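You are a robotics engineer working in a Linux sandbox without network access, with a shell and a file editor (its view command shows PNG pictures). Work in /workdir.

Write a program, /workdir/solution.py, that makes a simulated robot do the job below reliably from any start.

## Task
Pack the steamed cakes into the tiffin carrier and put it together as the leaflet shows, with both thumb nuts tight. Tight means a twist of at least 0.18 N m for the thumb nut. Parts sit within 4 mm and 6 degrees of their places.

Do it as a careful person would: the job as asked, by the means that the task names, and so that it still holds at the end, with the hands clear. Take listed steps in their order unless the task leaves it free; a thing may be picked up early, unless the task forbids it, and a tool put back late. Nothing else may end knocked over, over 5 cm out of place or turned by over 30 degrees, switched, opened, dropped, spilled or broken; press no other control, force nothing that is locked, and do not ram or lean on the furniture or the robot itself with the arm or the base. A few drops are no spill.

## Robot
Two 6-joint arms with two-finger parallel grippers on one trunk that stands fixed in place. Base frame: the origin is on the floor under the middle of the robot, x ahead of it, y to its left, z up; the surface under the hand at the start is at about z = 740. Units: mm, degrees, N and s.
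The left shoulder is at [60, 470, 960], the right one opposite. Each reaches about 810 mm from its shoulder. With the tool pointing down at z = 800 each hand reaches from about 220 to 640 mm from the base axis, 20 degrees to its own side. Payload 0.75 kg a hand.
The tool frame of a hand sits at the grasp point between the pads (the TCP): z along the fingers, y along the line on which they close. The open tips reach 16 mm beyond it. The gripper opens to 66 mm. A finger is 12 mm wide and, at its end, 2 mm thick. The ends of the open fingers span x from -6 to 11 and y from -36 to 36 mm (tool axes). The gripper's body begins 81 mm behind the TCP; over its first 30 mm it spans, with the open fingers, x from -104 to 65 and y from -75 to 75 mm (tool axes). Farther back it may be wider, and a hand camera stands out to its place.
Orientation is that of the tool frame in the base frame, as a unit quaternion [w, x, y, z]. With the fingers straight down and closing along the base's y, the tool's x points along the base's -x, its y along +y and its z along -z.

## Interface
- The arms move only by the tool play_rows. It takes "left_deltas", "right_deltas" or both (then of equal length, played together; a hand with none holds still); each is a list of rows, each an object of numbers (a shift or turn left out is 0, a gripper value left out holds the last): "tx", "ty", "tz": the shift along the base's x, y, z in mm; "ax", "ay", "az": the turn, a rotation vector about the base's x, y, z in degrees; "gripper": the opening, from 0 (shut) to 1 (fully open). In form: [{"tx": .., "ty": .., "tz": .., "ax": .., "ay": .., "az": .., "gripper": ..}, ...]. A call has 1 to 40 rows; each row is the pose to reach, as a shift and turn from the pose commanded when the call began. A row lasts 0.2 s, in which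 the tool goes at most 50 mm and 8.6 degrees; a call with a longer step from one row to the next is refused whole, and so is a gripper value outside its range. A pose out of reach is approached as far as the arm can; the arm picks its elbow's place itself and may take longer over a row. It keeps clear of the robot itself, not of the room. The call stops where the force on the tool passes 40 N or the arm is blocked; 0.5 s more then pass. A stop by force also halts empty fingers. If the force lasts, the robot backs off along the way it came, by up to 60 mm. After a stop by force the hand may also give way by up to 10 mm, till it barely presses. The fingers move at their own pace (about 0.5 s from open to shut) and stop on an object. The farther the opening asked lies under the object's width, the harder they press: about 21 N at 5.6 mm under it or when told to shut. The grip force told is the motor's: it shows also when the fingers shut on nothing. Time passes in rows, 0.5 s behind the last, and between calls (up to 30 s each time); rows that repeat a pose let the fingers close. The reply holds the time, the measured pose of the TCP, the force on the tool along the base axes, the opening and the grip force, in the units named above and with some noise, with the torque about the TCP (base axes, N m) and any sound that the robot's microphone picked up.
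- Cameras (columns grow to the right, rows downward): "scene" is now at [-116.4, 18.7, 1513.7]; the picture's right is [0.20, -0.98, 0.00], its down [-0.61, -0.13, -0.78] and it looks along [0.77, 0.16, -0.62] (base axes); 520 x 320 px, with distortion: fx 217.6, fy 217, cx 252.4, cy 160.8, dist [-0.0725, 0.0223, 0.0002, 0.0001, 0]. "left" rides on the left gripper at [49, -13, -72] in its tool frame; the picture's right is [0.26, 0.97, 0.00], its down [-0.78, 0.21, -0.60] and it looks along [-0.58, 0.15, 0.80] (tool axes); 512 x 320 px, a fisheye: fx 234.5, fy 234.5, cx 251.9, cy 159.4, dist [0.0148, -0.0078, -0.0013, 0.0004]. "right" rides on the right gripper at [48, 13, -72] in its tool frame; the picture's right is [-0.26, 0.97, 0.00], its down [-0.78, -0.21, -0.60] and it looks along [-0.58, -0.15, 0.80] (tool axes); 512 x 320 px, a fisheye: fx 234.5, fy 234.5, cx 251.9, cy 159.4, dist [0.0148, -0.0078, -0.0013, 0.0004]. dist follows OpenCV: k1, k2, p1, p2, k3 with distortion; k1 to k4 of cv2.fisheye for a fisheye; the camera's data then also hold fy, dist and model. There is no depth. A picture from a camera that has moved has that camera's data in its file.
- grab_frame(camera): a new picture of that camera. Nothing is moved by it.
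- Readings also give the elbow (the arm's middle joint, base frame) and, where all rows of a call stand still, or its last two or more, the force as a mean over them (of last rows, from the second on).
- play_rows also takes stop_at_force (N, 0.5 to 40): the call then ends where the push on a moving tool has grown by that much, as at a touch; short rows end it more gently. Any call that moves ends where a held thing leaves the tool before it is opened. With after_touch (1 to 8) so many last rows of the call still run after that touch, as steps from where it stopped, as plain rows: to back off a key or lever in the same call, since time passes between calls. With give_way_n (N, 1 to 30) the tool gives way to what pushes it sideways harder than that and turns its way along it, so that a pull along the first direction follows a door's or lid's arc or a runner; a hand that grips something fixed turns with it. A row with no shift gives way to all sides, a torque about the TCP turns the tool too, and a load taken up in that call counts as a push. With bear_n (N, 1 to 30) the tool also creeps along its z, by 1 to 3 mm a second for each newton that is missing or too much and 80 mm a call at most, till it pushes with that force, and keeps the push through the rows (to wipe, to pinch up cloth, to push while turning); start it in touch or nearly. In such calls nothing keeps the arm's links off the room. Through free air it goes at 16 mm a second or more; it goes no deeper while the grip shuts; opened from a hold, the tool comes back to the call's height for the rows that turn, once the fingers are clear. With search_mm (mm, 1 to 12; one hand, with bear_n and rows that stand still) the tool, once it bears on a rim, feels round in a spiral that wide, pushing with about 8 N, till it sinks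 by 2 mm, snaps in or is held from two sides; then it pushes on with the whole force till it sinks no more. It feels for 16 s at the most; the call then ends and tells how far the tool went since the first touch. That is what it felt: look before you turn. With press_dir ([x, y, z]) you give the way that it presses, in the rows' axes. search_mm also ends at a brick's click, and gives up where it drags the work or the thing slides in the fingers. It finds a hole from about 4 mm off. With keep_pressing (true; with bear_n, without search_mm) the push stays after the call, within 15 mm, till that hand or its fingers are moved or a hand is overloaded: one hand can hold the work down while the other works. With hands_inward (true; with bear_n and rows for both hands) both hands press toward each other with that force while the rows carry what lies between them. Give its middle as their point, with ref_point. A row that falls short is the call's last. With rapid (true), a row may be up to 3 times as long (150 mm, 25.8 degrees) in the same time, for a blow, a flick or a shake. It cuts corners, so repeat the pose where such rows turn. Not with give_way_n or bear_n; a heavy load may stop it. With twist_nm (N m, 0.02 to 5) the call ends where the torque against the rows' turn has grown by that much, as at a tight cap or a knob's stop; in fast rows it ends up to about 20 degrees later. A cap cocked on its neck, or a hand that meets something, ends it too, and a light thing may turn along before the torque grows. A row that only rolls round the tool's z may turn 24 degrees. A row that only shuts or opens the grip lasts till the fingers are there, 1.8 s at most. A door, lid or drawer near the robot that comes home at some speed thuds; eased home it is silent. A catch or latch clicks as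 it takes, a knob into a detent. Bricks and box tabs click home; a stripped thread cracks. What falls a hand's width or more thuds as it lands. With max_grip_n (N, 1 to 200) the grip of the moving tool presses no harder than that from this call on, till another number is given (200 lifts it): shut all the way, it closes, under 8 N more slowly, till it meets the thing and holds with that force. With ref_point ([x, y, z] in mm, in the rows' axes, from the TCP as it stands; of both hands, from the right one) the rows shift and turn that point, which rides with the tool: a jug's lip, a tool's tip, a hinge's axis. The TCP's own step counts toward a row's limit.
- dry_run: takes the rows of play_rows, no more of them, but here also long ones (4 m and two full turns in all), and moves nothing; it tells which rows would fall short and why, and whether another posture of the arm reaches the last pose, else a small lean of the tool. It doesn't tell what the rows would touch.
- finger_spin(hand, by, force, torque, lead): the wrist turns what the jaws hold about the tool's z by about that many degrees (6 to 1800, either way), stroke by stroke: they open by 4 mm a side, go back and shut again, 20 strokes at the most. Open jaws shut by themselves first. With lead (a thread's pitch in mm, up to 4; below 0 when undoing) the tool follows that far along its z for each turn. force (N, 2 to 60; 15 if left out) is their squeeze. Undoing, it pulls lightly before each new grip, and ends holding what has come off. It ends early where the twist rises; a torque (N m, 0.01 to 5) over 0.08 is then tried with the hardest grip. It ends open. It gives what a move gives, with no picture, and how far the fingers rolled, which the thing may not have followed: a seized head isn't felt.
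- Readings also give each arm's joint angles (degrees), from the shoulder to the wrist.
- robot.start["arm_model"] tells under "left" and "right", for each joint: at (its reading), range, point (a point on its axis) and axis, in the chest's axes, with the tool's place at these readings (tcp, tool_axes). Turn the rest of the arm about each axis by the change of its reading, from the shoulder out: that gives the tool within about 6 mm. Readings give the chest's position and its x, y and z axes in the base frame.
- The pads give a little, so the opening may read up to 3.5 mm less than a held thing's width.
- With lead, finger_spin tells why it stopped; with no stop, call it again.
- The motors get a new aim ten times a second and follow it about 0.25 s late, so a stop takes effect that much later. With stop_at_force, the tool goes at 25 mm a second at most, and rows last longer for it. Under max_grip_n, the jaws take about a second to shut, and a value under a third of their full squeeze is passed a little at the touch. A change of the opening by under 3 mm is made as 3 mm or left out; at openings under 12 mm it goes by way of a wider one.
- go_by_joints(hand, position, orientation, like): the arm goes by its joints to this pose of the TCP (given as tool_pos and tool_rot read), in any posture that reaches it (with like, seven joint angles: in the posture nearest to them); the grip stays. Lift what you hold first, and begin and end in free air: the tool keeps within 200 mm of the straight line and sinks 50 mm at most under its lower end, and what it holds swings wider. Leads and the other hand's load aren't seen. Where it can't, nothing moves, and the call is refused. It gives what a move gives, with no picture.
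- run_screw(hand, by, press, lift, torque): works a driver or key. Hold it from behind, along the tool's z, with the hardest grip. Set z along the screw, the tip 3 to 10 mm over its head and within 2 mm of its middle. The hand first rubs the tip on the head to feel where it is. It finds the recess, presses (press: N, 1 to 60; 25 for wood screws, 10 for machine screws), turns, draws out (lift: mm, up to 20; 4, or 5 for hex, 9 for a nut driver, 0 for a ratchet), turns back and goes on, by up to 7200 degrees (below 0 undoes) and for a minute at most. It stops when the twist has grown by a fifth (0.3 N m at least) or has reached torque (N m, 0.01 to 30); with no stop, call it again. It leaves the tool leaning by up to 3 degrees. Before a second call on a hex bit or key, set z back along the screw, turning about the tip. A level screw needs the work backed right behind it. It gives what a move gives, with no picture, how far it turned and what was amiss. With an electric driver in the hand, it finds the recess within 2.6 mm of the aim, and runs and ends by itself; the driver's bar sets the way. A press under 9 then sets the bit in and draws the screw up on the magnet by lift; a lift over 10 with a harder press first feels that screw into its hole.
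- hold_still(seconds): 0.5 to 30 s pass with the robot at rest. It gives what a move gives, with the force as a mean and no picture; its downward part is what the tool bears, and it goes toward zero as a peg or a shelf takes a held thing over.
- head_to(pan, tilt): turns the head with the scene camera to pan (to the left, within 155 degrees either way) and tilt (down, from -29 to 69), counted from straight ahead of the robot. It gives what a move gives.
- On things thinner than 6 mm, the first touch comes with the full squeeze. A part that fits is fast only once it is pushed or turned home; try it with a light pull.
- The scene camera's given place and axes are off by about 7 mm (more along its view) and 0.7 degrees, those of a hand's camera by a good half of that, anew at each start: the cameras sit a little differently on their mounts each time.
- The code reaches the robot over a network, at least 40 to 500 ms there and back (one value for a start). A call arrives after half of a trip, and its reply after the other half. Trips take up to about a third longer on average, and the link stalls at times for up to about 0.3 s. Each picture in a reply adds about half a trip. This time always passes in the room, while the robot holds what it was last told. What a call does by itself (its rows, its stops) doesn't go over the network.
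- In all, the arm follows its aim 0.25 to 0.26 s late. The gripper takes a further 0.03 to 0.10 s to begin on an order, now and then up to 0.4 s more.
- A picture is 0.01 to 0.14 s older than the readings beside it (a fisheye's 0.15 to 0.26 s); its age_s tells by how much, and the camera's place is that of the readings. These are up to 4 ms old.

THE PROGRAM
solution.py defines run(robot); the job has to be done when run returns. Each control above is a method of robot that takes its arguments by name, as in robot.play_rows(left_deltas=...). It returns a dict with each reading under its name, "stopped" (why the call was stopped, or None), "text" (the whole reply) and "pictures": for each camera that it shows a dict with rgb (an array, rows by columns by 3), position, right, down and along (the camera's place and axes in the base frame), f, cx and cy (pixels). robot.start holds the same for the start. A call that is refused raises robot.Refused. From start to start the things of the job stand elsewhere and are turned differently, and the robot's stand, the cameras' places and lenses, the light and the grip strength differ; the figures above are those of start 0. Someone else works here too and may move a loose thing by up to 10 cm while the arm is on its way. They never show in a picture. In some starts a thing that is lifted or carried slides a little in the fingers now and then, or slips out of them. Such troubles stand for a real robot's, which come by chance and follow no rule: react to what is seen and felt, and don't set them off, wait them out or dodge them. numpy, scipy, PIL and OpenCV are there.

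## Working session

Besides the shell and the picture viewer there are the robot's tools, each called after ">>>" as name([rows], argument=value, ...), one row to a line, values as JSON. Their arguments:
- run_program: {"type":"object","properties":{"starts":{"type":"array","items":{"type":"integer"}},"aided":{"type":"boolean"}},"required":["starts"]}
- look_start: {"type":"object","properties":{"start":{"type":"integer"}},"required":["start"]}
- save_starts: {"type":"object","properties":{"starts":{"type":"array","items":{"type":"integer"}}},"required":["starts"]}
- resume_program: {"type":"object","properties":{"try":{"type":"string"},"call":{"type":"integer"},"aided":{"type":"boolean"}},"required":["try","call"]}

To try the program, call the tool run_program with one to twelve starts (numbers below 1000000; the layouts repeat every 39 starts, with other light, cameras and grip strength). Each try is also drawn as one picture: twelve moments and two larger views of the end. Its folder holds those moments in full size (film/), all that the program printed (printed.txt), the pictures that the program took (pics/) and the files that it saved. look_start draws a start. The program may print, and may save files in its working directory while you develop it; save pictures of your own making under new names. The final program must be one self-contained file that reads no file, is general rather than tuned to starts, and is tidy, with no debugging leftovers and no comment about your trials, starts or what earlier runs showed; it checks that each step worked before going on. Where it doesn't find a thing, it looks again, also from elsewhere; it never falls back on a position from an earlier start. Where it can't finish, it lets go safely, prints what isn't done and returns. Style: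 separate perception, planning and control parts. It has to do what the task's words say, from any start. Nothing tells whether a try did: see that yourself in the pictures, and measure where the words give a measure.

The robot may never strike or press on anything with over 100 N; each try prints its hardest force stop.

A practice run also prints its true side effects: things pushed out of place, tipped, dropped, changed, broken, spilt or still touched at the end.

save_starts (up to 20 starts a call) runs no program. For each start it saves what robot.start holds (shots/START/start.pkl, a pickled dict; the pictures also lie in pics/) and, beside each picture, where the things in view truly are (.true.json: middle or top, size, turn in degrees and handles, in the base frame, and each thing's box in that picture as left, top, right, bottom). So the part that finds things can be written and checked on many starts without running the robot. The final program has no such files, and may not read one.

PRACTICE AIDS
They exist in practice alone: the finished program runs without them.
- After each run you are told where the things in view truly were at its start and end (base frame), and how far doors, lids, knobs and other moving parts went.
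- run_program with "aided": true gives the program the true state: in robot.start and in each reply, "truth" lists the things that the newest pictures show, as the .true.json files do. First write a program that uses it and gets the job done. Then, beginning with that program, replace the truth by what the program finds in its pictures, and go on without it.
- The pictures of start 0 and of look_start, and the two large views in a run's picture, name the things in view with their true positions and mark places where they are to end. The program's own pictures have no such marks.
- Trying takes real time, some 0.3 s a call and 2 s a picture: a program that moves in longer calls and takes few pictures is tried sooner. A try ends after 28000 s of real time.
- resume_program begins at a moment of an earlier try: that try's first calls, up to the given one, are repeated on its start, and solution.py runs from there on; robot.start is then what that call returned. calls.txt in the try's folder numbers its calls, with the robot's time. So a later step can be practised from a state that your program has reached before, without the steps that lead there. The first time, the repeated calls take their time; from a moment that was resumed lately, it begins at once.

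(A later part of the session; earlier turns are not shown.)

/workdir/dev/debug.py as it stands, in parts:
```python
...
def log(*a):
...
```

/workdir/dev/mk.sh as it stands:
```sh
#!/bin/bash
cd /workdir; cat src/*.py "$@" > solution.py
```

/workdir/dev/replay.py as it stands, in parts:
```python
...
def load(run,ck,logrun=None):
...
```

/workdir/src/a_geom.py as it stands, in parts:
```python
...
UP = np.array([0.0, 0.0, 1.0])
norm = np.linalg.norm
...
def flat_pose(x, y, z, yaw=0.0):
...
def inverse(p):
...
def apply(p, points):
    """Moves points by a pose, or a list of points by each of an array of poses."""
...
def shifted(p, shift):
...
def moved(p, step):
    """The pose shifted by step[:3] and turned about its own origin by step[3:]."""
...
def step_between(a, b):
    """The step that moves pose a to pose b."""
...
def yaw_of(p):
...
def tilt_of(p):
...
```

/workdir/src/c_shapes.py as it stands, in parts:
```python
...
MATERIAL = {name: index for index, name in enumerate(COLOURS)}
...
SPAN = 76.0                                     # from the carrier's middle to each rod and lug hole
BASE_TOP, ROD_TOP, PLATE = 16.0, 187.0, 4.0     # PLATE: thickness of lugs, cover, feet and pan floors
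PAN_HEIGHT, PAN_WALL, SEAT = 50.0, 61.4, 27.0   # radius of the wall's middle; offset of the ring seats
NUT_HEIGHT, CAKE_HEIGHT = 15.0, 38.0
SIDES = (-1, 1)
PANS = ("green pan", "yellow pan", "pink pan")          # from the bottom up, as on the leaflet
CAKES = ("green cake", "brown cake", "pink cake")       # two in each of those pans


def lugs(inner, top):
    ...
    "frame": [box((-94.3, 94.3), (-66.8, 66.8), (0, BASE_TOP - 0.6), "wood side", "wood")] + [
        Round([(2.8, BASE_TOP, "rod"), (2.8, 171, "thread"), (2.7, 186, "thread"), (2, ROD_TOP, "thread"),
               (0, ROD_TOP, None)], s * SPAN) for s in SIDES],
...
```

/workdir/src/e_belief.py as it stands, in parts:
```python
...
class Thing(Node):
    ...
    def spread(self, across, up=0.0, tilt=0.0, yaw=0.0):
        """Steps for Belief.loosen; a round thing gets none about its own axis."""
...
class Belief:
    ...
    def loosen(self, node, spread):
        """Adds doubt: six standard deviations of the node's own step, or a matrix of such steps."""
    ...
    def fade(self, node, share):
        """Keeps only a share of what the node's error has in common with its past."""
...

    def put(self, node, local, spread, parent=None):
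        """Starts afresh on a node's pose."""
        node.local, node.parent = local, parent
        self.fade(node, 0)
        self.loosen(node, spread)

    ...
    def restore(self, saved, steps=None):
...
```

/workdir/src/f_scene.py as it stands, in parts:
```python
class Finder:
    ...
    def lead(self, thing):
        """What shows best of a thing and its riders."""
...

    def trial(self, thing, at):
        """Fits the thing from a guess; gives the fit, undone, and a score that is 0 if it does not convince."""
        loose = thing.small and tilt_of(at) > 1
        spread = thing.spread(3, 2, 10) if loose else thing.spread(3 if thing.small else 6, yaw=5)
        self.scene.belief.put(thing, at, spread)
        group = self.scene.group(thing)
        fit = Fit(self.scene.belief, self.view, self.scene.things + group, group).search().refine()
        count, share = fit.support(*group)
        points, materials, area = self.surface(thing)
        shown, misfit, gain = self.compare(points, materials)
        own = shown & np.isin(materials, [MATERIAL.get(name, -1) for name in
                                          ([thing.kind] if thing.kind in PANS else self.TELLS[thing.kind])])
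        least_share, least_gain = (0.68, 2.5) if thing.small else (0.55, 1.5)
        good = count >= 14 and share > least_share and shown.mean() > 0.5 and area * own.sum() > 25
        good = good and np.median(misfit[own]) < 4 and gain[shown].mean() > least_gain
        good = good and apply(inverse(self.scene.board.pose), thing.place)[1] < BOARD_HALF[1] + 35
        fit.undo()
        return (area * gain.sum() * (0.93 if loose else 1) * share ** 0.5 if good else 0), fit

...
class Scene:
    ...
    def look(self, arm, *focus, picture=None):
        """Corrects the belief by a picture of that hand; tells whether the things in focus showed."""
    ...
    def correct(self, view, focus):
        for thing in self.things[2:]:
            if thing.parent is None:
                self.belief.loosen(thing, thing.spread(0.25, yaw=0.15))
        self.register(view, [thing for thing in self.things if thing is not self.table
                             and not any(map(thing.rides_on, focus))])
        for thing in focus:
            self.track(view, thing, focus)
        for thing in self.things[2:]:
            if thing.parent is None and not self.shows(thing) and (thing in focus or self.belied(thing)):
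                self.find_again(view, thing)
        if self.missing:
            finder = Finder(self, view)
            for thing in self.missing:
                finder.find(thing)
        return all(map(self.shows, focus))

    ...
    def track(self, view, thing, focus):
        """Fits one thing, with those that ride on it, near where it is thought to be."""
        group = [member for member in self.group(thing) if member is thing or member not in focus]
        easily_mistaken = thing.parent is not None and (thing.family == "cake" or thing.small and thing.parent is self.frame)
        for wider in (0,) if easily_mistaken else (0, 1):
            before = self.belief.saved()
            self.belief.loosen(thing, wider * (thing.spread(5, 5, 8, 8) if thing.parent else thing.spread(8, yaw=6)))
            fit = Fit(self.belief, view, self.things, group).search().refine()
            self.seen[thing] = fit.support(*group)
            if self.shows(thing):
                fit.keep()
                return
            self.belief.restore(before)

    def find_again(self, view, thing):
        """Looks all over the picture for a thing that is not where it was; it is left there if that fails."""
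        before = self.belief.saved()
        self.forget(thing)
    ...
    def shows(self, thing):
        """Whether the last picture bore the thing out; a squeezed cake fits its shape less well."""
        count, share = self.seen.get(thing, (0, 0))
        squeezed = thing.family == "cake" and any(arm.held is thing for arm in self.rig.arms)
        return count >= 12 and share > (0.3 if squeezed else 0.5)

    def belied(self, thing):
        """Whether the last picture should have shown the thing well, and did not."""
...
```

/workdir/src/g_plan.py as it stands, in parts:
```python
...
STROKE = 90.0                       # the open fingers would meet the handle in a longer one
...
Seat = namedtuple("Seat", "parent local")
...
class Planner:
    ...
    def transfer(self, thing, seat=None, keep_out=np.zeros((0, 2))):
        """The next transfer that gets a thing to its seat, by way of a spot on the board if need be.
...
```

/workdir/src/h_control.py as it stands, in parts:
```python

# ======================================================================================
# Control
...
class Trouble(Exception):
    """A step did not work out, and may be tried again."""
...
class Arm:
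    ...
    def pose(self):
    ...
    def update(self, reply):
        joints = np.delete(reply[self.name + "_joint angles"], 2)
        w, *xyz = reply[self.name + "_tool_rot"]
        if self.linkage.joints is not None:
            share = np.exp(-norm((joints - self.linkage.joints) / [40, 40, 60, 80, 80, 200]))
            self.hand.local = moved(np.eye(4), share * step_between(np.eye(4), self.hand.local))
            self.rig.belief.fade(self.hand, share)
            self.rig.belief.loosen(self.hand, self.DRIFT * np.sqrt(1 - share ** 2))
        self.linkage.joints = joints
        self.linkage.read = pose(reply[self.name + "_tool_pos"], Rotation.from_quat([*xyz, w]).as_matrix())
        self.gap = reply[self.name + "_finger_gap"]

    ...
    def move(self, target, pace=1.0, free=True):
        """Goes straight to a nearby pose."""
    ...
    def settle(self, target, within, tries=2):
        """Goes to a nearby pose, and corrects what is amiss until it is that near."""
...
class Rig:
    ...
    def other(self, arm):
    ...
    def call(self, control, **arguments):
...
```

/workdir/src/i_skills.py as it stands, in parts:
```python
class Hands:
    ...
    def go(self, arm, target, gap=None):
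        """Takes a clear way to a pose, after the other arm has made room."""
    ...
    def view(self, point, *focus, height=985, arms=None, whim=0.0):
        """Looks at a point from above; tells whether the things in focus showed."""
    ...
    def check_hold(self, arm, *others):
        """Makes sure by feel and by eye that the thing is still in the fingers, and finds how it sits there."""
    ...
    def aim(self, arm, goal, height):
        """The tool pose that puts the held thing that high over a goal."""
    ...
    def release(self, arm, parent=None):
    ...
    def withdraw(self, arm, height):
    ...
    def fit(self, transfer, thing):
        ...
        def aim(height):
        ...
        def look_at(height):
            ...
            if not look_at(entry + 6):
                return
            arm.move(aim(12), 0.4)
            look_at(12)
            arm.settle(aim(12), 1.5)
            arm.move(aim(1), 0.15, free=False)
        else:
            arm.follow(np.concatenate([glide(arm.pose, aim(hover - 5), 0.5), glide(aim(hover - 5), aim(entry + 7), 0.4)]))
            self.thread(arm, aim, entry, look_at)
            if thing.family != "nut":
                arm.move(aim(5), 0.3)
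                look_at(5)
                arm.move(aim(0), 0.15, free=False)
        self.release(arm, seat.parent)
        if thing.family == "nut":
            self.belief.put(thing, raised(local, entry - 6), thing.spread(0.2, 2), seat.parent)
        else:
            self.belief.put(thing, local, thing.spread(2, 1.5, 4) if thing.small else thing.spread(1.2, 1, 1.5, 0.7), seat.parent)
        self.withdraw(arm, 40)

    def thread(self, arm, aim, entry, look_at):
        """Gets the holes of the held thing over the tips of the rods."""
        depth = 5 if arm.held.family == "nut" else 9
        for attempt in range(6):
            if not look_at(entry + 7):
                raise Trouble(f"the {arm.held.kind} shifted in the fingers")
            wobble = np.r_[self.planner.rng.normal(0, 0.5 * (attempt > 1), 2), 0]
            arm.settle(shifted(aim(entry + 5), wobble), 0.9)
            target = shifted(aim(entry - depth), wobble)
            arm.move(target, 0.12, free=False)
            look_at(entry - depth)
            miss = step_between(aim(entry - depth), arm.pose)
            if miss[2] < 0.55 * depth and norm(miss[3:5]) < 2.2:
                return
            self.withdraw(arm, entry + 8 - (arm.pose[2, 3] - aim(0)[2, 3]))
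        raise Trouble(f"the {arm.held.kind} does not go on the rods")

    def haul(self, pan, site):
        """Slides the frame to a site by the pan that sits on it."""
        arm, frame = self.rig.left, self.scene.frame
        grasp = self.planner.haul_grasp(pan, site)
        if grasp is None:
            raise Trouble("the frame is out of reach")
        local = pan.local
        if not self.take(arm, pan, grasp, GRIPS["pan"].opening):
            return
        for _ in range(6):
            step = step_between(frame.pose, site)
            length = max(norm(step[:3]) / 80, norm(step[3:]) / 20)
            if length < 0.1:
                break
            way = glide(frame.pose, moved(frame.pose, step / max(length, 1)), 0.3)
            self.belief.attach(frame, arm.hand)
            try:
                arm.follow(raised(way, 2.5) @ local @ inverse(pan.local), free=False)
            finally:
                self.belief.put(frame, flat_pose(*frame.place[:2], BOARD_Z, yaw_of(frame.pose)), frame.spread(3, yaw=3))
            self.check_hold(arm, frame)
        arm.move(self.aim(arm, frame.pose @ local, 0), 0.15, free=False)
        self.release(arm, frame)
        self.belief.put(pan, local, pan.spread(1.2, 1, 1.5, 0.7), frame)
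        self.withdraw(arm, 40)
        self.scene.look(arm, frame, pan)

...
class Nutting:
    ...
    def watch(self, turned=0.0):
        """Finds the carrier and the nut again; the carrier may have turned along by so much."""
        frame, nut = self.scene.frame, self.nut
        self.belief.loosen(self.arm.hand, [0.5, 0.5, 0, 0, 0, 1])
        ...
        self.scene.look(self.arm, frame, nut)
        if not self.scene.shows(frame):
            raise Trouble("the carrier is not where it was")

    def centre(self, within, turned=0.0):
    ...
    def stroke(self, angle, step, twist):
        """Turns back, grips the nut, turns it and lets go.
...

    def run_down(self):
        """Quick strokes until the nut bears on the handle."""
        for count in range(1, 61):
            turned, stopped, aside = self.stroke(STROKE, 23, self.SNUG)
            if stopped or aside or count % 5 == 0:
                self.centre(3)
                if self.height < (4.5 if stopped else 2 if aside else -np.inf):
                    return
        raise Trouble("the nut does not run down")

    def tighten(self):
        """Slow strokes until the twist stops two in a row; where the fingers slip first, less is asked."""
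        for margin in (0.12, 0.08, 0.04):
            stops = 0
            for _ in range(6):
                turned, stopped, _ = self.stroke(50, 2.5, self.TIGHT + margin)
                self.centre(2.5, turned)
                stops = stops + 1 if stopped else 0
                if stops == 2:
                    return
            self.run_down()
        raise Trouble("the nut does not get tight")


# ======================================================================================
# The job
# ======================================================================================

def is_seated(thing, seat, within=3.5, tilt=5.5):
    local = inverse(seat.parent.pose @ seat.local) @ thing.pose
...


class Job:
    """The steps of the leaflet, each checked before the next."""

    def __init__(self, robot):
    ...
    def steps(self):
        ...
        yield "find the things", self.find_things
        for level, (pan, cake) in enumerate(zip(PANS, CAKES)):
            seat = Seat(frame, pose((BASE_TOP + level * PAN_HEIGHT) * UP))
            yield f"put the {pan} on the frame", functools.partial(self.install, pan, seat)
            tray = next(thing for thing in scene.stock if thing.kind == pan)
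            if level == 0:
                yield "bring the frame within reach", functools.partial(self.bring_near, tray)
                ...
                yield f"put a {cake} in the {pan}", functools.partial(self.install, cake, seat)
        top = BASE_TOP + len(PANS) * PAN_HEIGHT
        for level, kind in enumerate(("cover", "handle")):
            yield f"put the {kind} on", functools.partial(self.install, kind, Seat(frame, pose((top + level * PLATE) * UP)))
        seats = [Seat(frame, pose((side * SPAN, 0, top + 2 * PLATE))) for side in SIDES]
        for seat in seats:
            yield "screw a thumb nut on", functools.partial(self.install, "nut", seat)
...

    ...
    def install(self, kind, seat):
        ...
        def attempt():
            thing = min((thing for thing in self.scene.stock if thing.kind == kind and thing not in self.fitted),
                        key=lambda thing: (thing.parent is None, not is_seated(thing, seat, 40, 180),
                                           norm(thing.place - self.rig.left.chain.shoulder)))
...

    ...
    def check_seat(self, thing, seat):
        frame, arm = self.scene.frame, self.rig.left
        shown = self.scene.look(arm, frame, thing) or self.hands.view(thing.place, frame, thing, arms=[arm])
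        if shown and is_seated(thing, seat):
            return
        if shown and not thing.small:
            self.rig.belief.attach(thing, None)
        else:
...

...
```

View /workdir/v/a.png

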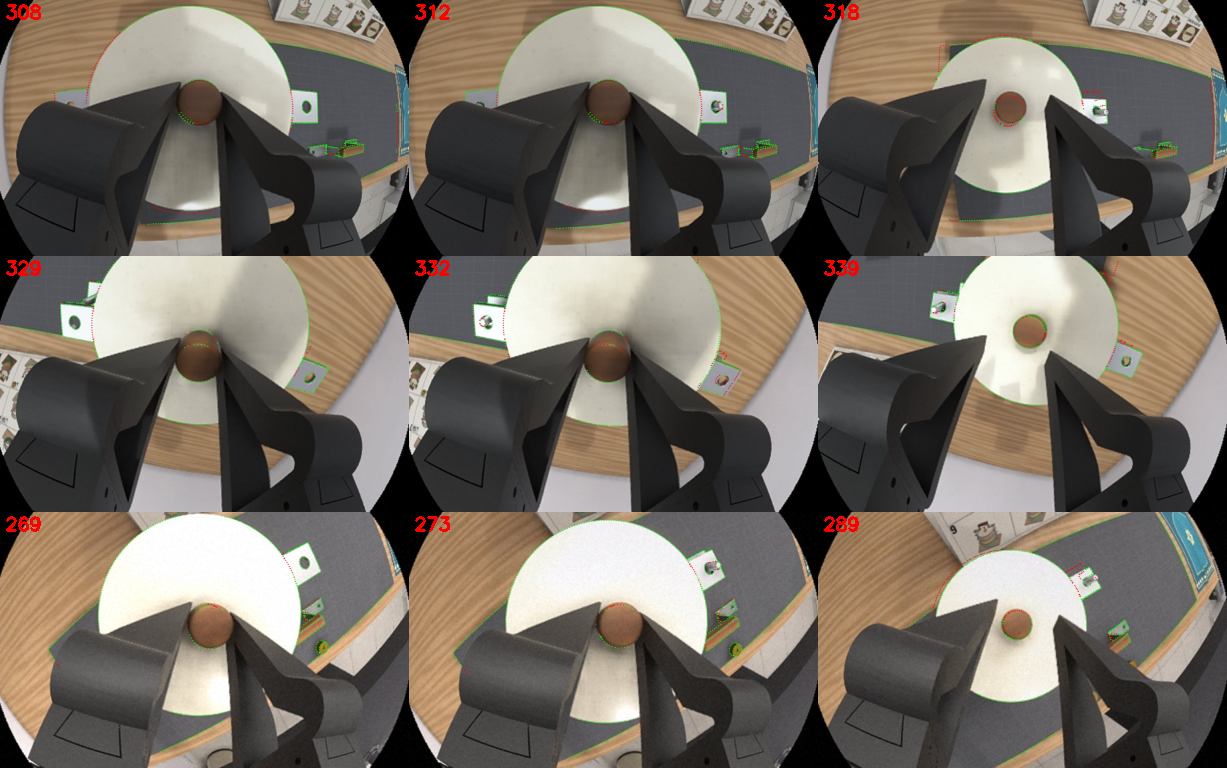

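```bash
cd /workdir/dev; CROP=130,0,460,280 python3 om.py 019:0 3 1.25 231 235 237 p231 p235 p237 2>&1 | tail -1; ls ../runs/019_start0/pics | head -5; ls ../runs/019_start0/pics | wc -l; python3 - <<'E'
import pickle
d=pickle.load(open('/workdir/runs/019_start0/log.pkl','rb'))
for n,(k,a,r) in enumerate(d['log'],1):
    if n in (229,231,235,237) : print(n,[{x:y for x,y in t.items() if x in('name','centre','tilt','yaw','size')} for t in r['truth'] if 'pan' in t['name'] or 'frame' in t['name']])
E
```

```text
IndexError: list index out of range
000_left.json
000_left.png
000_right.json
000_right.png
000_scene.json
472
229 [{'name': 'tiffin frame', 'centre': [536.0, 302.0, 842.0], 'size': [190.0, 135.0, 187.0], 'yaw': -90.0, 'tilt': 0}, {'name': 'green tiffin pan', 'centre': [535.0, 301.0, 790.0], 'size': [174.0, 126.0, 50.0], 'yaw': -90.0, 'tilt': 0}, {'name': 'yellow tiffin pan', 'centre': [536.0, 301.0, 840.0], 'size': [174.0, 126.0, 50.0], 'yaw': -90.0, 'tilt': 0}, {'name': 'pink tiffin pan', 'centre': [537.0, 300.0, 906.0], 'size': [174.0, 126.0, 50.0], 'yaw': 91.0, 'tilt': 0}]
231 [{'name': 'tiffin frame', 'centre': [536.0, 302.0, 842.0], 'size': [190.0, 135.0, 187.0], 'yaw': -90.0, 'tilt': 0}, {'name': 'green tiffin pan', 'centre': [535.0, 301.0, 790.0], 'size': [174.0, 126.0, 50.0], 'yaw': -90.0, 'tilt': 0}, {'name': 'yellow tiffin pan', 'centre': [536.0, 301.0, 840.0], 'size': [174.0, 126.0, 50.0], 'yaw': -90.0, 'tilt': 0}, {'name': 'pink tiffin pan', 'centre': [538.0, 300.0, 899.0], 'size': [174.0, 126.0, 50.0], 'yaw': 91.0, 'tilt': 2}]
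235 [{'name': 'tiffin frame', 'centre': [536.0, 302.0, 842.0], 'size': [190.0, 135.0, 187.0], 'yaw': -90.0, 'tilt': 0}, {'name': 'green tiffin pan', 'centre': [535.0, 301.0, 790.0], 'size': [174.0, 126.0, 50.0], 'yaw': -90.0, 'tilt': 0}, {'name': 'yellow tiffin pan', 'centre': [536.0, 301.0, 840.0], 'size': [174.0, 126.0, 50.0], 'yaw': -90.0, 'tilt': 0}, {'name': 'pink tiffin pan', 'centre': [537.0, 300.0, 899.0], 'size': [174.0, 126.0, 50.0], 'yaw': 91.0, 'tilt': 0}]
237 [{'name': 'tiffin frame', 'centre': [536.0, 302.0, 842.0], 'size': [190.0, 135.0, 187.0], 'yaw': -90.0, 'tilt': 0}, {'name': 'green tiffin pan', 'centre': [535.0, 301.0, 790.0], 'size': [174.0, 126.0, 50.0], 'yaw': -90.0, 'tilt': 0}, {'name': 'yellow tiffin pan', 'centre': [536.0, 301.0, 840.0], 'size': [174.0, 126.0, 50.0], 'yaw': -90.0, 'tilt': 0}, {'name': 'pink tiffin pan', 'centre': [537.0, 300.0, 899.0], 'size': [174.0, 126.0, 50.0], 'yaw': 91.0, 'tilt': 0}]
```

```bash
cd /workdir && sed -n '/== put the green pan/,/SITS/p' runs/019_start3/log.txt | sed 's/ axis \[[^]]*\]//; s/dyaw/dy/g' | cut -c1-175 | sed -n '15,32p'; cd dev;  python3 om.py 019:3 3 0.8 17 22 24 26 34 36; python3 - <<'E'
import pickle
d=pickle.load(open('/workdir/runs/019_start3/log.pkl','rb'))
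for n,(k,a,r) in enumerate(d['log'],1):
    if n in (11,17,22,24) : print(n,[{x:y for x,y in t.items() if x in('name','centre','tilt','yaw')} for t in r['truth'] if 'green tiffin' in t['name']])
E
```

```text
  [22] t=55 look 0.8s BAD [('green cake', 33, 0.36)]
  [24] t=59 look 0.7s 
  [26] t=64 look 0.7s 
  [28] t=67 look 1.0s 
  [30] t=74 look 0.2s 
  [32] t=78 look 0.6s 
     FOUND green pan [544.1 419.9 749. ] yaw -86.1 tilt 0.0 true[9 6 0] tilt 0/0 dy -0
  PLAN green pan [544.1 419.9 749. ] yaw -86.1 tilt 0.0 left pick -> seat [553.2 179.2 765. ] yaw 88.4 tilt 0.0 cost 4.1 lean 30>30 (0.1s)
  [35] t=90 look 0.2s green pan 702 0.89 true[10  5  0] tilt 0/0 dy -0; 
   settled [-0.3  1.1 -1.3 -0.1 -0.1 -0.1]
   TAKE green pan True gap 4.8
  [39] t=96 look 0.2s green pan 595 0.92 true[9 4 1] tilt 0/0 dy -0; 
     in hand [-19.1  59.9  35.7] gap 4.8
  PLAN green pan [541.7 423.5 775.7] yaw -83.4 tilt 0.4 left held -> seat [553.3 179.1 765. ] yaw -91.6 tilt 0.0 cost 0.8 lean 30>30 (0.0s)
  -- fit [39]
  [41] t=102 look 0.2s frame 104 0.87 true[8 4 0] tilt 0/0 dy -1; green pan 595 0.90 true[9 4 1] tilt 1/1 dy -0; 
     in hand [-19.2  59.7  35.9] gap 4.8 rel [  4.5  -2.1 197.1] yaw -0.5 tilt 0.6 F [1.0, -1.1, -2.1]
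  [43] t=105 look 0.2s frame 119 0.87 true[8 4 0] tilt 0/0 dy -1; green pan 594 0.92 true[9 4 2] tilt 0/0 dy -0; 
11 [{'name': 'green tiffin pan', 'centre': [547.0, 405.0, 774.0], 'yaw': -88.0, 'tilt': 0}]
17 [{'name': 'green tiffin pan', 'centre': [544.0, 408.0, 801.0], 'yaw': -86.0, 'tilt': 1}]
22 [{'name': 'green tiffin pan', 'centre': [535.0, 414.0, 774.0], 'yaw': -86.0, 'tilt': 0}]
24 [{'name': 'green tiffin pan', 'centre': [535.0, 414.0, 774.0], 'yaw': -86.0, 'tilt': 0}][ WARN:0@0.023] global loadsave.cpp:275 findDecoder imread_('/workdir/runs/019_start3/o0034.jpg'): can't open/read file: check file path/integrity
Traceback (most recent call last):
  File "/workdir/dev/om.py", line 9, in <module>
    im=cv2.imread(f); k=im.shape[0]//320; im=im[k*crop[1]:k*crop[3],k*crop[0]:k*crop[2]]
                        ^^^^^^^^
AttributeError: 'NoneType' object has no attribute 'shape'
```

View /workdir/v/a.png

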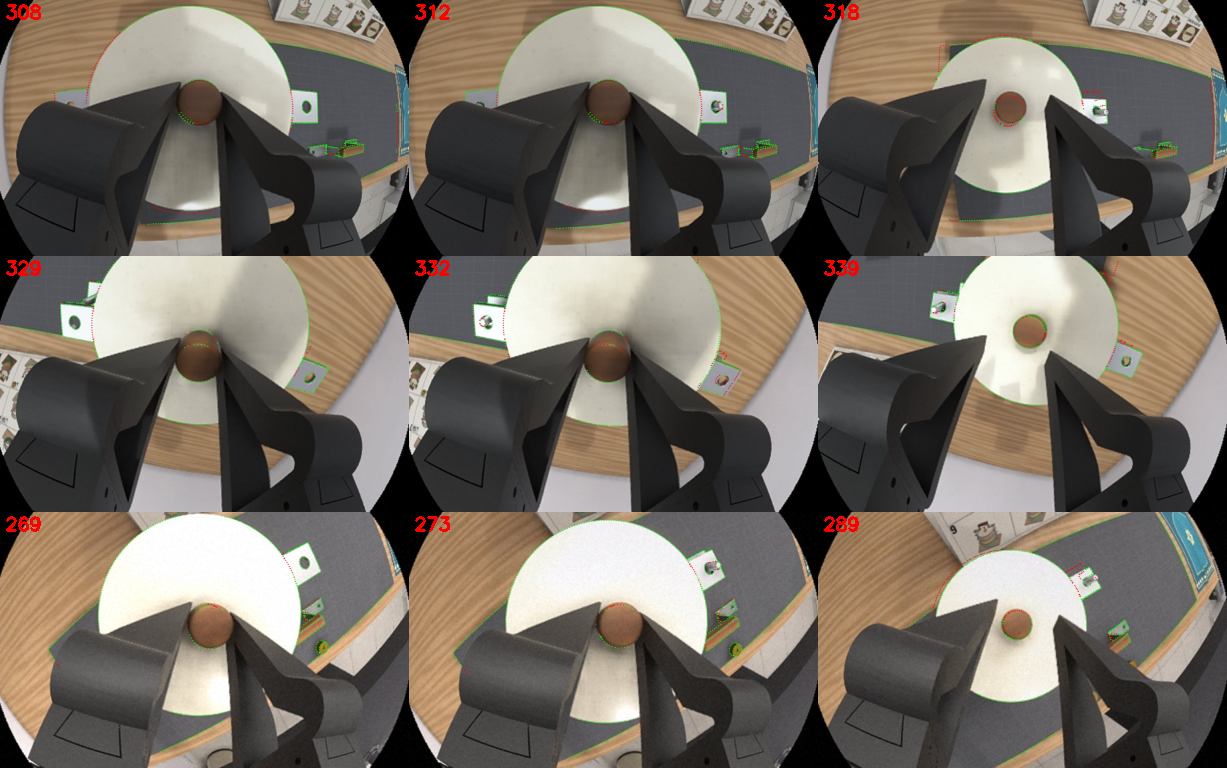

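```bash
cd /workdir/dev;  python3 om.py 019:3 3 0.8 22 24 26 28 30 32; cat replay.py lib.py
```

```text
from lib import *
exec(open('/workdir/dev/full.py').read().split('def run(robot)')[0],globals())
class Rob:
    Refused=Exception; n=0; t=0; truth=None
def load(run,ck,logrun=None):
    c=pickle.load(open(f'../runs/{run}/ck{ck}.pkl','rb')); R=Rob(); R.start=c['start']; job=Job(R); restore(job,c['state'])
    L=pickle.load(open(f'../runs/{logrun or run}/log.pkl','rb'))['log']
    return job,(L if logrun else L[ck:])
def pic(entry):
    k,a,r=entry; p=dict(r['pictures'][a['camera']]); p['rgb']=cv2.imdecode(r['jpg'],1); return p
import sys,pickle,json,glob,os
for f in sorted(glob.glob('/workdir/src/*.py'))+['/workdir/dev/debug.py']: exec(compile(open(f).read(),f,'exec'),globals())
def layout(s):
    return sum([json.load(open(f'/workdir/shots/{s}/pics/000_{c}.true.json'))['things'] for c in('scene','left','right')],[])
class Still:
    Refused=Exception
    def __init__(s,n): s.start=pickle.load(open(f'/workdir/shots/{n}/start.pkl','rb')); s.start['truth']=layout(n)
def sheet(ims,cols,name='/workdir/v/a.png'):
    ims=list(ims)
    while len(ims)%cols: ims.append(ims[0]*0)
    cv2.imwrite(name,np.vstack([np.hstack(ims[i:i+cols]) for i in range(0,len(ims),cols)]))
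```

View /workdir/v/a.png

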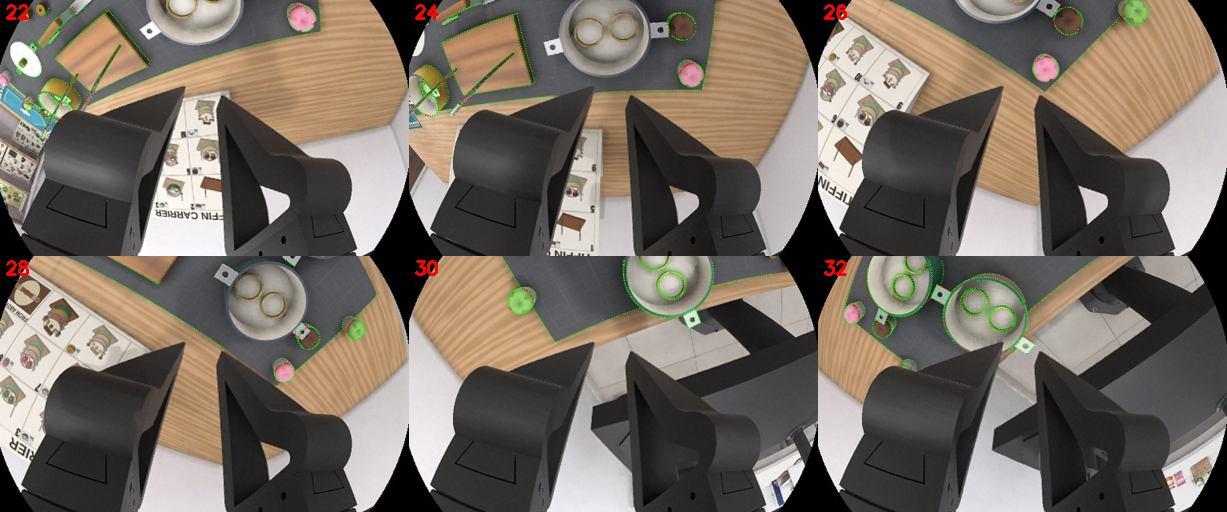

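```bash
cd /workdir && python3 - <<'E'
import re
def sub(f,a,b,n=1):
    s=open(f).read(); assert s.count(a)>=1,(f,a); assert n!=1 or s.count(a)==1,(f,a,s.count(a)); open(f,'w').write(s.replace(a,b))
# levels
sub('src/c_shapes.py','''NUT_HEIGHT, CAKE_HEIGHT = 15.0, 38.0
''','''THREAD_END, NUT_HEIGHT, CAKE_HEIGHT = 171.0, 15.0, 38.0
''')
sub('src/c_shapes.py','''CAKES = ("green cake", "brown cake", "pink cake")       # two in each of those pans
''','''CAKES = ("green cake", "brown cake", "pink cake")       # two in each of those pans
LEVELS = dict(zip(PANS + ("cover", "handle", "nut"), BASE_TOP + np.cumsum([0] + 3 * [PAN_HEIGHT] + 2 * [PLATE])))
''')
sub('src/c_shapes.py','(2.8, 171, "thread")','(2.8, THREAD_END, "thread")')
# belief
sub('src/e_belief.py','''    def put(self, node, local, spread, parent=None):''','''    def relax(self, node, home, spread, share):
        """Lets a node that wanders about a home pose keep only a share of its offset."""
        node.local = moved(home, share * step_between(home, node.local))
        self.fade(node, share)
        self.loosen(node, spread * np.sqrt(1 - share ** 2))

    def put(self, node, local, spread, parent=None):''')
sub('src/h_control.py','''            self.hand.local = moved(np.eye(4), share * step_between(np.eye(4), self.hand.local))
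            self.rig.belief.fade(self.hand, share)
            self.rig.belief.loosen(self.hand, self.DRIFT * np.sqrt(1 - share ** 2))
''','''            self.rig.belief.relax(self.hand, np.eye(4), self.DRIFT, share)
''')
# finder
sub('src/f_scene.py','''        own = shown & np.isin(materials, [MATERIAL.get(name, -1) for name in
                                          ([thing.kind] if thing.kind in PANS else self.TELLS[thing.kind])])
''','''        own = shown & np.isin(materials, [MATERIAL[name] for name in self.proofs(thing)])
''')
sub('src/f_scene.py','''    def trial(self, thing, at):''','''    def proofs(self, thing):
        """The materials that have to show; pans differ only by the colour of their walls."""
        alike = thing.family == "pan" and sum(other.family == "pan" for other in self.scene.missing) > 1
        return [thing.kind] if alike else self.TELLS[self.lead(thing).kind]

    def trial(self, thing, at):''')
sub('src/f_scene.py','''                self.belief.loosen(thing, thing.spread(0.25, yaw=0.15))
''','''                self.belief.loosen(thing, thing.spread(0.25, yaw=0.15))
            elif thing.parent is self.frame and not thing.small:
                home = flat_pose(0, 0, LEVELS[thing.kind], 180 * round(yaw_of(thing.local) / 180))
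                self.belief.relax(thing, home, thing.spread(1, 0.6, 1, 0.6), 0.85)
''')
sub('src/f_scene.py','''            if thing.parent is None and not self.shows(thing) and (thing in focus or self.belied(thing)):
''','''            if thing.parent is None and self.in_sight(thing) and not self.shows(thing) and (thing in focus or self.belied(thing)):
''')
sub('src/f_scene.py','''            self.belief.restore(before)

    def find_again''','''            self.belief.restore(before)
            if not self.in_sight(thing):
                return

    def find_again''')
sub('src/f_scene.py','''        return count >= 12 and share > (0.3 if squeezed else 0.5)
''','''        return count >= 12 and share > (0.3 if squeezed else 0.4 if count > 150 and thing is self.frame else 0.5)

    def in_sight(self, thing):
        """Whether enough of the thing lay in the last picture to tell it from others."""
        return self.seen.get(thing, (0, 0))[0] > (80 if thing is self.frame else 20)
''')
sub('src/f_scene.py','''        count, share = self.seen.get(thing, (0, 0))
        return count > 30 and share < 0.3''','''        count, share = self.seen.get(thing, (0, 0))
        return self.in_sight(thing) and count > 30 and share < 0.3''')
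# skills
s=open('src/i_skills.py').read()
a=s.index('            self.thread(arm, aim, entry, look_at)'); b=s.index('        self.release(arm, seat.parent)')
s=s[:a]+'            self.thread(arm, aim, entry, look_at)\n'+s[b:]
a=s.index('    def thread(self'); b=s.index('    def haul(self')
s=s[:a]+'''    def thread(self, arm, aim, entry, look_at):
        """Lowers the held thing down the rods. It may catch on their tips and at the ends of their threads."""
        thing, height, catches, lifted = arm.held, entry + 7, 0, True
        stages = [entry - 5.5] if thing.small else [entry - 9, max(entry - (ROD_TOP - THREAD_END) - 9, -1), -1]
        while height > stages[-1]:
            wobble = np.r_[self.planner.rng.normal(0, 0.5 * (catches > 1), 2), 0]
            if lifted:
                if not look_at(height):
                    raise Trouble(f"the {thing.kind} shifted in the fingers")
                arm.settle(shifted(aim(height - 2), wobble), 0.9)
            goal = max(stage for stage in stages if stage < height)
            arm.move(shifted(aim(goal), wobble), 0.12 if height - goal < 30 else 0.25, free=False)
            look_at(goal)
            holes = [(side * SPAN * (not thing.small), 0, 0) for side in SIDES]
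            lag = (apply(thing.pose, holes) - apply(aim(goal) @ thing.local, holes))[:, 2].max()
            lifted = lag > (3 if thing.small else 4.5)
            catches += lifted
            if catches > 7:
                raise Trouble(f"the {thing.kind} does not go down the rods")
            height = goal + lifted * (lag + 8)
            if lifted:
                self.withdraw(arm, aim(height)[2, 3] - arm.pose[2, 3])

'''+s[b:]
s=s.replace('thing.spread(1.2, 1, 1.5, 0.7), seat.parent)','thing.spread(1.2, 2.5, 2, 0.7), seat.parent)')
a=s.index('    def run_down(self)'); b=s.index('# ======',a)
s=s[:a]+'''    def run_down(self):
        """Quick strokes until the nut bears on the handle; tells whether it did so from the start."""
        for count in range(1, 61):
            turned, stopped, aside = self.stroke(STROKE, 23, self.SNUG)
            stopped = stopped and turned < STROKE - 12
            if stopped or aside or count % 5 == 0:
                self.centre(3)
                if self.height < (4.5 if stopped else 2 if aside else -np.inf):
                    return count == 1
        raise Trouble("the nut does not run down")

    def tighten(self):
        """Slow strokes until the twist has stopped two; where the fingers slip before that, less is asked."""
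        margin = 0.12
        for _ in range(5):
            stops = 0
            for _ in range(7):
                turned, stopped, _ = self.stroke(50, 2.5, self.TIGHT + margin)
                self.centre(2.5, turned)
                stops += stopped
                if stops == 2:
                    return
            if self.run_down():
                margin /= 1.6
        raise Trouble("the nut does not get tight")


'''+s[b:]
s=s.replace('''        if not self.scene.shows(frame):
            raise Trouble("the carrier is not where it was")''','''        if self.scene.belied(frame):
            raise Trouble("the carrier is not where it was")''')
a=s.index('def is_seated('); b=s.index('class Job:')
s=s[:a]+'''def is_seated(thing, seat):
    """Whether a cake or a nut stands in its place, or both holes of a larger part are down on the rods."""
    local = inverse(seat.parent.pose @ seat.local) @ thing.pose
    if thing.small:
        return norm(local[:3, 3]) < 3.5 and tilt_of(local) < 5.5
    offsets = np.abs(apply(local, [(side * SPAN, 0, 0) for side in SIDES])) - (SPAN, 0, 0)
    return (np.abs(offsets) < (6, 6, 3.5)).all() and tilt_of(local) < 5.5


'''+s[b:]
s=s.replace('not is_seated(thing, seat, 40, 180),','norm(thing.place - apply(seat.parent.pose, seat.local[:3, 3])) > 40,')
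s=s.replace('''        shown = self.scene.look(arm, frame, thing) or self.hands.view(thing.place, frame, thing, arms=[arm])
''','''        self.scene.look(arm, frame, thing)
        if not self.scene.shows(thing):
            self.hands.view(thing.place, frame, thing, arms=[arm])
        shown = self.scene.shows(thing)
''')
s=s.replace('''            seat = Seat(frame, pose((BASE_TOP + level * PAN_HEIGHT) * UP))
            yield f"put the {pan} on the frame", functools.partial(self.install, pan, seat)
''','''            yield f"put the {pan} on the frame", functools.partial(self.install, pan, Seat(frame, pose(LEVELS[pan] * UP)))
''').replace('''        for level, (pan, cake) in enumerate(zip(PANS, CAKES)):''','''        for pan, cake in zip(PANS, CAKES):''').replace('if level == 0:','if pan == PANS[0]:')
s=s.replace('''        top = BASE_TOP + len(PANS) * PAN_HEIGHT
        for level, kind in enumerate(("cover", "handle")):
            yield f"put the {kind} on", functools.partial(self.install, kind, Seat(frame, pose((top + level * PLATE) * UP)))
        seats = [Seat(frame, pose((side * SPAN, 0, top + 2 * PLATE))) for side in SIDES]
''','''        for kind in ("cover", "handle"):
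            yield f"put the {kind} on", functools.partial(self.install, kind, Seat(frame, pose(LEVELS[kind] * UP)))
        seats = [Seat(frame, pose((side * SPAN, 0, LEVELS["nut"]))) for side in SIDES]
''')
open('src/i_skills.py','w').write(s)
E
cat dev/rs.sh; ls runs/019_start0/ck* | xargs -n1 basename | tr '\n' ' '; grep -n -- '-- fit\|^==' runs/019_start0/log.txt | tail -12; cd dev; python3 -c "
from lib import *; print(LEVELS)"
```

```text
#!/bin/bash
# rs.sh run_dir call [experiment.py] : builds a solution that resumes from a checkpoint
cd /workdir; python3 -c "
import base64,zlib
print('RESUME='+repr(base64.b64encode(zlib.compress(open('runs/$1/ck$2.pkl','rb').read()))))" > /tmp/resume.py
dev/mk.sh dev/debug.py /tmp/resume.py dev/full.py $3
ck0.pkl ck121.pkl ck147.pkl ck15.pkl ck161.pkl ck167.pkl ck179.pkl ck202.pkl ck213.pkl ck221.pkl ck241.pkl ck254.pkl ck260.pkl ck271.pkl ck278.pkl ck288.pkl ck29.pkl ck297.pkl ck311.pkl ck317.pkl ck329.pkl ck335.pkl ck344.pkl ck452.pkl ck468.pkl ck49.pkl ck522.pkl ck55.pkl ck561.pkl ck599.pkl ck638.pkl ck65.pkl ck666.pkl ck695.pkl ck745.pkl ck774.pkl ck8.pkl ck804.pkl ck861.pkl ck88.pkl ck883.pkl ck99.pkl 310:  -- fit [297]
324:== put the handle on [311] t=631
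332:  -- fit [317]
346:== screw a thumb nut on [329] t=662
354:  -- fit [335]
382:== screw a thumb nut on [452] t=862
399:  -- fit [468]
445:  -- fit [522]
479:  -- fit [561]
513:  -- fit [599]
547:  -- fit [638]
609:== tighten the thumb nuts [804] t=1422
{'green pan': np.float64(16.0), 'yellow pan': np.float64(66.0), 'pink pan': np.float64(116.0), 'cover': np.float64(166.0), 'handle': np.float64(170.0), 'nut': np.float64(174.0)}
```

```bash
cd /workdir && sed -n '399,417p;445,478p' runs/019_start0/log.txt | sed 's/ axis \[[^]]*\]//; s/look [0-9.]*s//; s/dyaw/dy/g; s/in hand .* rel/rel/' | cut -c1-140; cd dev; CROP=150,0,400,200 python3 om.py 019:0 4 1.25 $(sed -n '399,417p' ../runs/019_start0/log.txt | grep -o '^  \[[0-9]*\]' | tr -d '[] ' | head -4) 660 664 669 671
```

```text
  -- fit [468]
  [471] t=918  frame 456 0.59 true[2 4 0] tilt 0/0 dy -1; nut 57 0.68 true[4 5 0] tilt 1/7; 
     rel [ 79.1   0.8 205.8] yaw -178.5 tilt 0.8 F [0.6, -0.2, -0.7]
  [473] t=920  frame 463 0.61 true[2 4 0] tilt 0/0 dy -1; nut 57 0.67 true[4 5 0] tilt 0/6; 
     rel [ 75.8  -0.6 192.9] yaw -178.7 tilt 0.5 F [-2.4, 0.5, -2.1]
   settled [-0.6  0.2  0.6  0.1  0.2  0.3]
  [477] t=926  frame 452 0.58 true[2 4 0] tilt 0/0 dy -1; nut 57 0.65 true[4 5 0] tilt 1/6; 
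     rel [ 77.2   1.9 186.5] yaw -179.7 tilt 0.8 F [-3.1, 0.4, 0.3]
  [479] t=928  frame 475 0.60 true[2 4 0] tilt 0/0 dy -1; nut 57 0.67 true[3 5 0] tilt 1/6; 
     rel [ 77.2   4.2 195.7] yaw -179.5 tilt 1.3 F [5.4, -2.5, 0.2]
   settled [ 0.3  0.1 -1.2  0.  -0.  -0.1]
  [483] t=933  frame 476 0.58 true[2 4 0] tilt 0/0 dy -1; nut 57 0.68 true[4 5 1] tilt 1/6; 
     rel [ 76.    2.5 185. ] yaw -180.0 tilt 0.8 F [6.9, -2.6, 1.5]
  [485] t=935  frame 464 0.67 true[2 4 0] tilt 0/0 dy -1; nut 57 0.65 true[4 5 0] tilt 1/6; 
     rel [ 75.9   2.8 197.5] yaw -179.8 tilt 0.9 F [-7.9, 3.6, -3.9]
   settled [ 0.5 -0.5 -0.1 -0.1 -0.2  0.1]
  [489] t=941  frame 424 0.58 true[2 4 0] tilt 0/0 dy -1; nut 57 0.70 true[4 6 0] tilt 0/5; 
     rel [ 78.    0.7 186.2] yaw 179.7 tilt 0.4 F [-0.6, 0.0, 1.3]
  [491] t=943  frame 452 0.61 true[2 4 0] tilt 0/0 dy -0; nut 57 0.70 true[4 5 0] tilt 0/5; 
  -- fit [522]
  [524] t=998  frame 489 0.62 true[2 3 0] tilt 0/0 dy -0; nut 61 0.97 true[3 6 1] tilt 0/0; 
     rel [ 76.8   2.7 205.7] yaw -169.8 tilt 0.3 F [5.3, -2.0, 0.9]
  [526] t=1000  frame 513 0.62 true[2 4 0] tilt 0/0 dy -1; nut 61 0.98 true[3 5 0] tilt 0/1; 
     rel [ 77.3   1.9 188.8] yaw -169.9 tilt 0.2 F [13.3, -5.8, 1.9]
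   settled [-0.1  0.5 -0.2  0.1  0.1 -0.1]
  [530] t=1006  frame 509 0.65 true[2 4 0] tilt 0/0 dy -1; nut 61 0.92 true[3 5 1] tilt 1/0; 
     rel [ 77.7   2.3 187.2] yaw -169.8 tilt 0.8 F [9.5, -4.3, 5.5]
  [532] t=1008  frame 479 0.62 true[2 4 0] tilt 0/0 dy -1; nut 61 0.95 true[3 5 0] tilt 1/1; 
     rel [ 78.5   3.1 198.6] yaw -169.6 tilt 1.0 F [-9.7, 4.7, -4.0]
   settled [-0.2 -0.3  1.1  0.1 -0.  -0. ]
  [536] t=1014  frame 508 0.63 true[2 4 0] tilt 0/0 dy -1; nut 61 0.98 true[3 5 0] tilt 0/0; 
     rel [ 76.5  -0.3 187.7] yaw -170.0 tilt 0.3 F [-11.3, 5.2, -2.9]
  [538] t=1016  frame 499 0.63 true[2 4 0] tilt 0/0 dy -1; nut 59 0.95 true[3 5 0] tilt 1/0; 
     rel [ 75.4   0.3 196.7] yaw -169.9 tilt 0.6 F [-3.8, 1.4, -1.0]
   settled [ 0.1 -0.5  1.4  0.2 -0.1  0.1]
  [541] t=1020  frame 515 0.61 true[2 4 0] tilt 0/0 dy -1; nut 61 0.95 true[3 5 0] tilt 1/0; 
     rel [ 78.6   1.1 187. ] yaw -170.2 tilt 0.6 F [-3.4, 2.1, 1.7]
  [543] t=1022  frame 500 0.63 true[2 4 0] tilt 0/0 dy -1; nut 61 1.00 true[3 5 0] tilt 0/1; 
     rel [ 79.1   0.6 193.9] yaw -170.0 tilt 0.2 F [-7.1, 4.9, -3.3]
   settled [ 0.6 -1.2 -2.   0.1 -0.3  0. ]
  [547] t=1028  frame 508 0.64 true[2 4 0] tilt 0/0 dy -1; nut 61 0.95 true[3 5 1] tilt 1/0; 
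     rel [ 78.4   0.6 187. ] yaw -170.2 tilt 0.5 F [-0.7, -0.2, -0.9]
  [549] t=1030  frame 485 0.63 true[2 4 0] tilt 0/0 dy -1; nut 58 0.97 true[3 5 1] tilt 0/1; 
     rel [ 77.3  -0.6 196.3] yaw -170.2 tilt 0.2 F [-6.1, 2.0, -3.1]
   settled [-0.3 -0.6  3.3 -0.  -0.1 -0.1]
  [553] t=1036  frame 514 0.63 true[2 4 0] tilt 0/0 dy -1; nut 61 0.95 true[3 5 0] tilt 0/0; 
     rel [ 77.2  -0.9 186.9] yaw -170.2 tilt 0.3 F [1.5, -1.2, 4.1]
  [555] t=1038  frame 494 0.63 true[2 4 0] tilt 0/0 dy -1; nut 58 0.98 true[3 5 1] tilt 0/1; 
     rel [ 77.   -0.7 196.5] yaw -169.8 tilt 0.2 F [-9.3, 5.4, -3.3]
   settled [ 1.2 -0.8 -0.9 -0.  -0.4  0.1]
  [559] t=1043  frame 511 0.64 true[2 4 0] tilt 0/0 dy -1; nut 61 0.90 true[3 5 0] tilt 1/0; 
     rel [ 77.5   1.1 186.9] yaw -170.0 tilt 0.8 F [6.4, -3.2, 4.5]
  PLAN nut [540.4 229.5 940.5] yaw 99.4 tilt 0.7 left held -> seat [538.  230.7 923. ] yaw 99.3 tilt 0.0 cost 3.6 lean 1>1 (0.1s)
```

View /workdir/v/a.png

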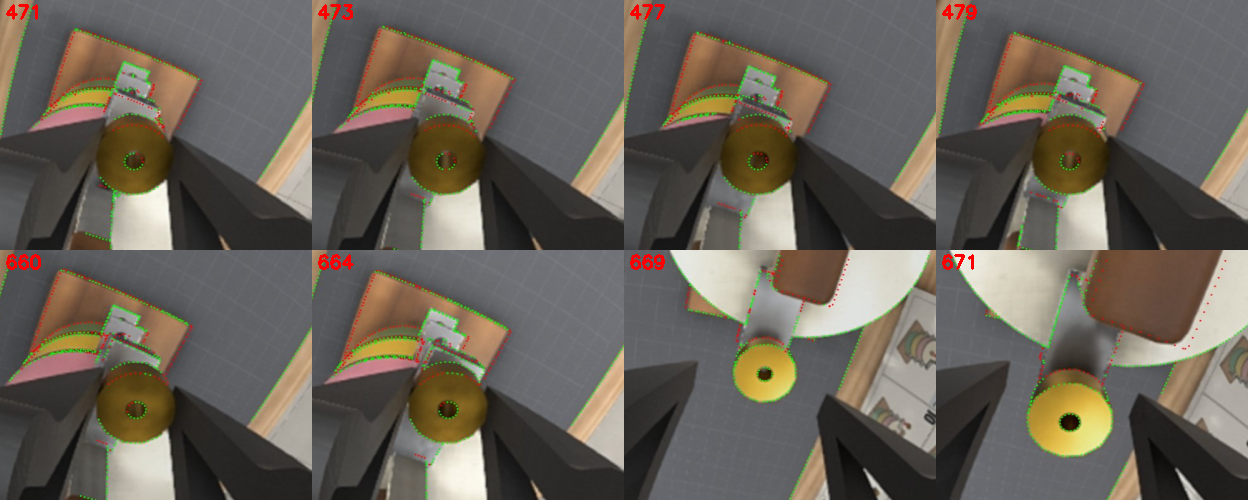

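```bash
cd /workdir && cat > dev/e2.py <<'E'
def experiment(job,R):
    H=job.hands; arm=job.rig.left; nut=arm.held; frame=job.scene.frame
    seat=Seat(frame,pose((SPAN,0,LEVELS['nut'])))
    tr=job.planner.transfer(nut,seat); local=inverse(frame.pose)@tr.goal
    aim=lambda h:H.aim(arm,frame.pose@local,h)
    H.go(arm,aim(31)); H.check_hold(arm,frame)
    for off,bear,wide in (((0,0),4,5),((2,0),4,5),((-2,0),4,5),((0,2),4,5),((0,-2),4,5),((2,2),8,5),((-2,-2),8,5),((0,0),2,4)):
        arm.move(aim(20),0.4); H.check_hold(arm,frame)
        arm.settle(shifted(aim(15),np.r_[off,0]),0.9); H.check_hold(arm,frame)
        t=R.t
        r=job.rig.call('play_rows',left_deltas=[{'tz':0}]*3,bear_n=bear,search_mm=wide); arm.aim=arm.linkage.joints
        log('TRY',off,bear,wide,f'{R.t-t:.1f}s',r['stopped'],[l for l in r['text'].split('\n')[17:] if 'chest' not in l and 'head' not in l])
        H.check_hold(arm,frame)
        log('   TRUTH',[(x['name'][:9],x['centre'],x['yaw'],x.get('tilt')) for x in R.truth if 'nut' in x['name'] or 'frame' in x['name']])
        H.withdraw(arm,14); 
E
dev/rs.sh 019_start0 522 dev/e2.py
```

```text
(no output)
```

>>> resume_program(try="019_start0", call=522, aided=true)

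```text
start 0: the program ran to its end; ended at 1181 s after 70 calls; force stops 3, the hardest at 69 N; side effects: rt nut0 is still touched; rt lid is still touched; picture: runs/020_start0/film.png
truly, at the start (base frame, mm): tiffin frame middle [550.0, 185.0, 842.0], turned -90.0 degrees; green tiffin pan middle [575.0, 403.0, 774.0], turned -90.0 degrees; green steamed cake middle [410.0, 596.0, 768.0], turned 114.0 degrees; green steamed cake middle [519.0, -180.0, 768.0], turned -94.0 degrees; yellow tiffin pan middle [575.0, -33.0, 774.0], turned -90.0 degrees; brown steamed cake middle [531.0, 554.0, 768.0], turned -176.0 degrees; brown steamed cake middle [610.0, -229.0, 768.0], turned 92.0 degrees; pink tiffin pan middle [393.0, 426.0, 774.0], turned 6.0 degrees; pink steamed cake middle [623.0, 565.0, 768.0], turned -167.0 degrees; pink steamed cake middle [349.0, -166.0, 768.0], turned 43.0 degrees; tiffin cover middle [417.0, -33.0, 760.0], turned -90.0 degrees; carrying handle middle [437.0, 185.0, 778.0], turned -90.0 degrees; thumb nut middle [326.0, 102.0, 749.0], turned 25.0 degrees; thumb nut middle [380.0, 147.0, 756.0], turned -90.0 degrees; black work board middle [495.0, 185.0, 744.0], turned -90.0 degrees
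truly, at the end (base frame, mm): tiffin frame middle [532.0, 299.0, 842.0], turned -93.0 degrees; green tiffin pan middle [531.0, 298.0, 790.0], turned -93.0 degrees; yellow tiffin pan middle [532.0, 300.0, 840.0], turned -93.0 degrees; pink tiffin pan middle [530.0, 295.0, 893.0], turned 87.0 degrees; tiffin cover middle [533.0, 300.0, 928.0], turned -93.0 degrees; carrying handle middle [555.0, 304.0, 951.0], turned -85.0 degrees; thumb nut middle [433.0, 305.0, 910.0], turned -172.0 degrees; black work board middle [495.0, 185.0, 744.0], turned -90.0 degrees; prayer mat middle [520.0, -395.0, 742.0], its own corners [[342.0, -277.0, 741.0], [342.0, -516.0, 741.0], [699.0, -519.0, 741.0], [699.0, -271.0, 741.0]], 100% lying open; leaflet middle [792.0, 91.0, 873.0], turned -90.0 degrees
Stopped: the frame is not where it was. Not done: experiment.
robot 1181s real 655s cpu 18s calls 592 nut/l:6 nut/l:6 nut/l:6
```

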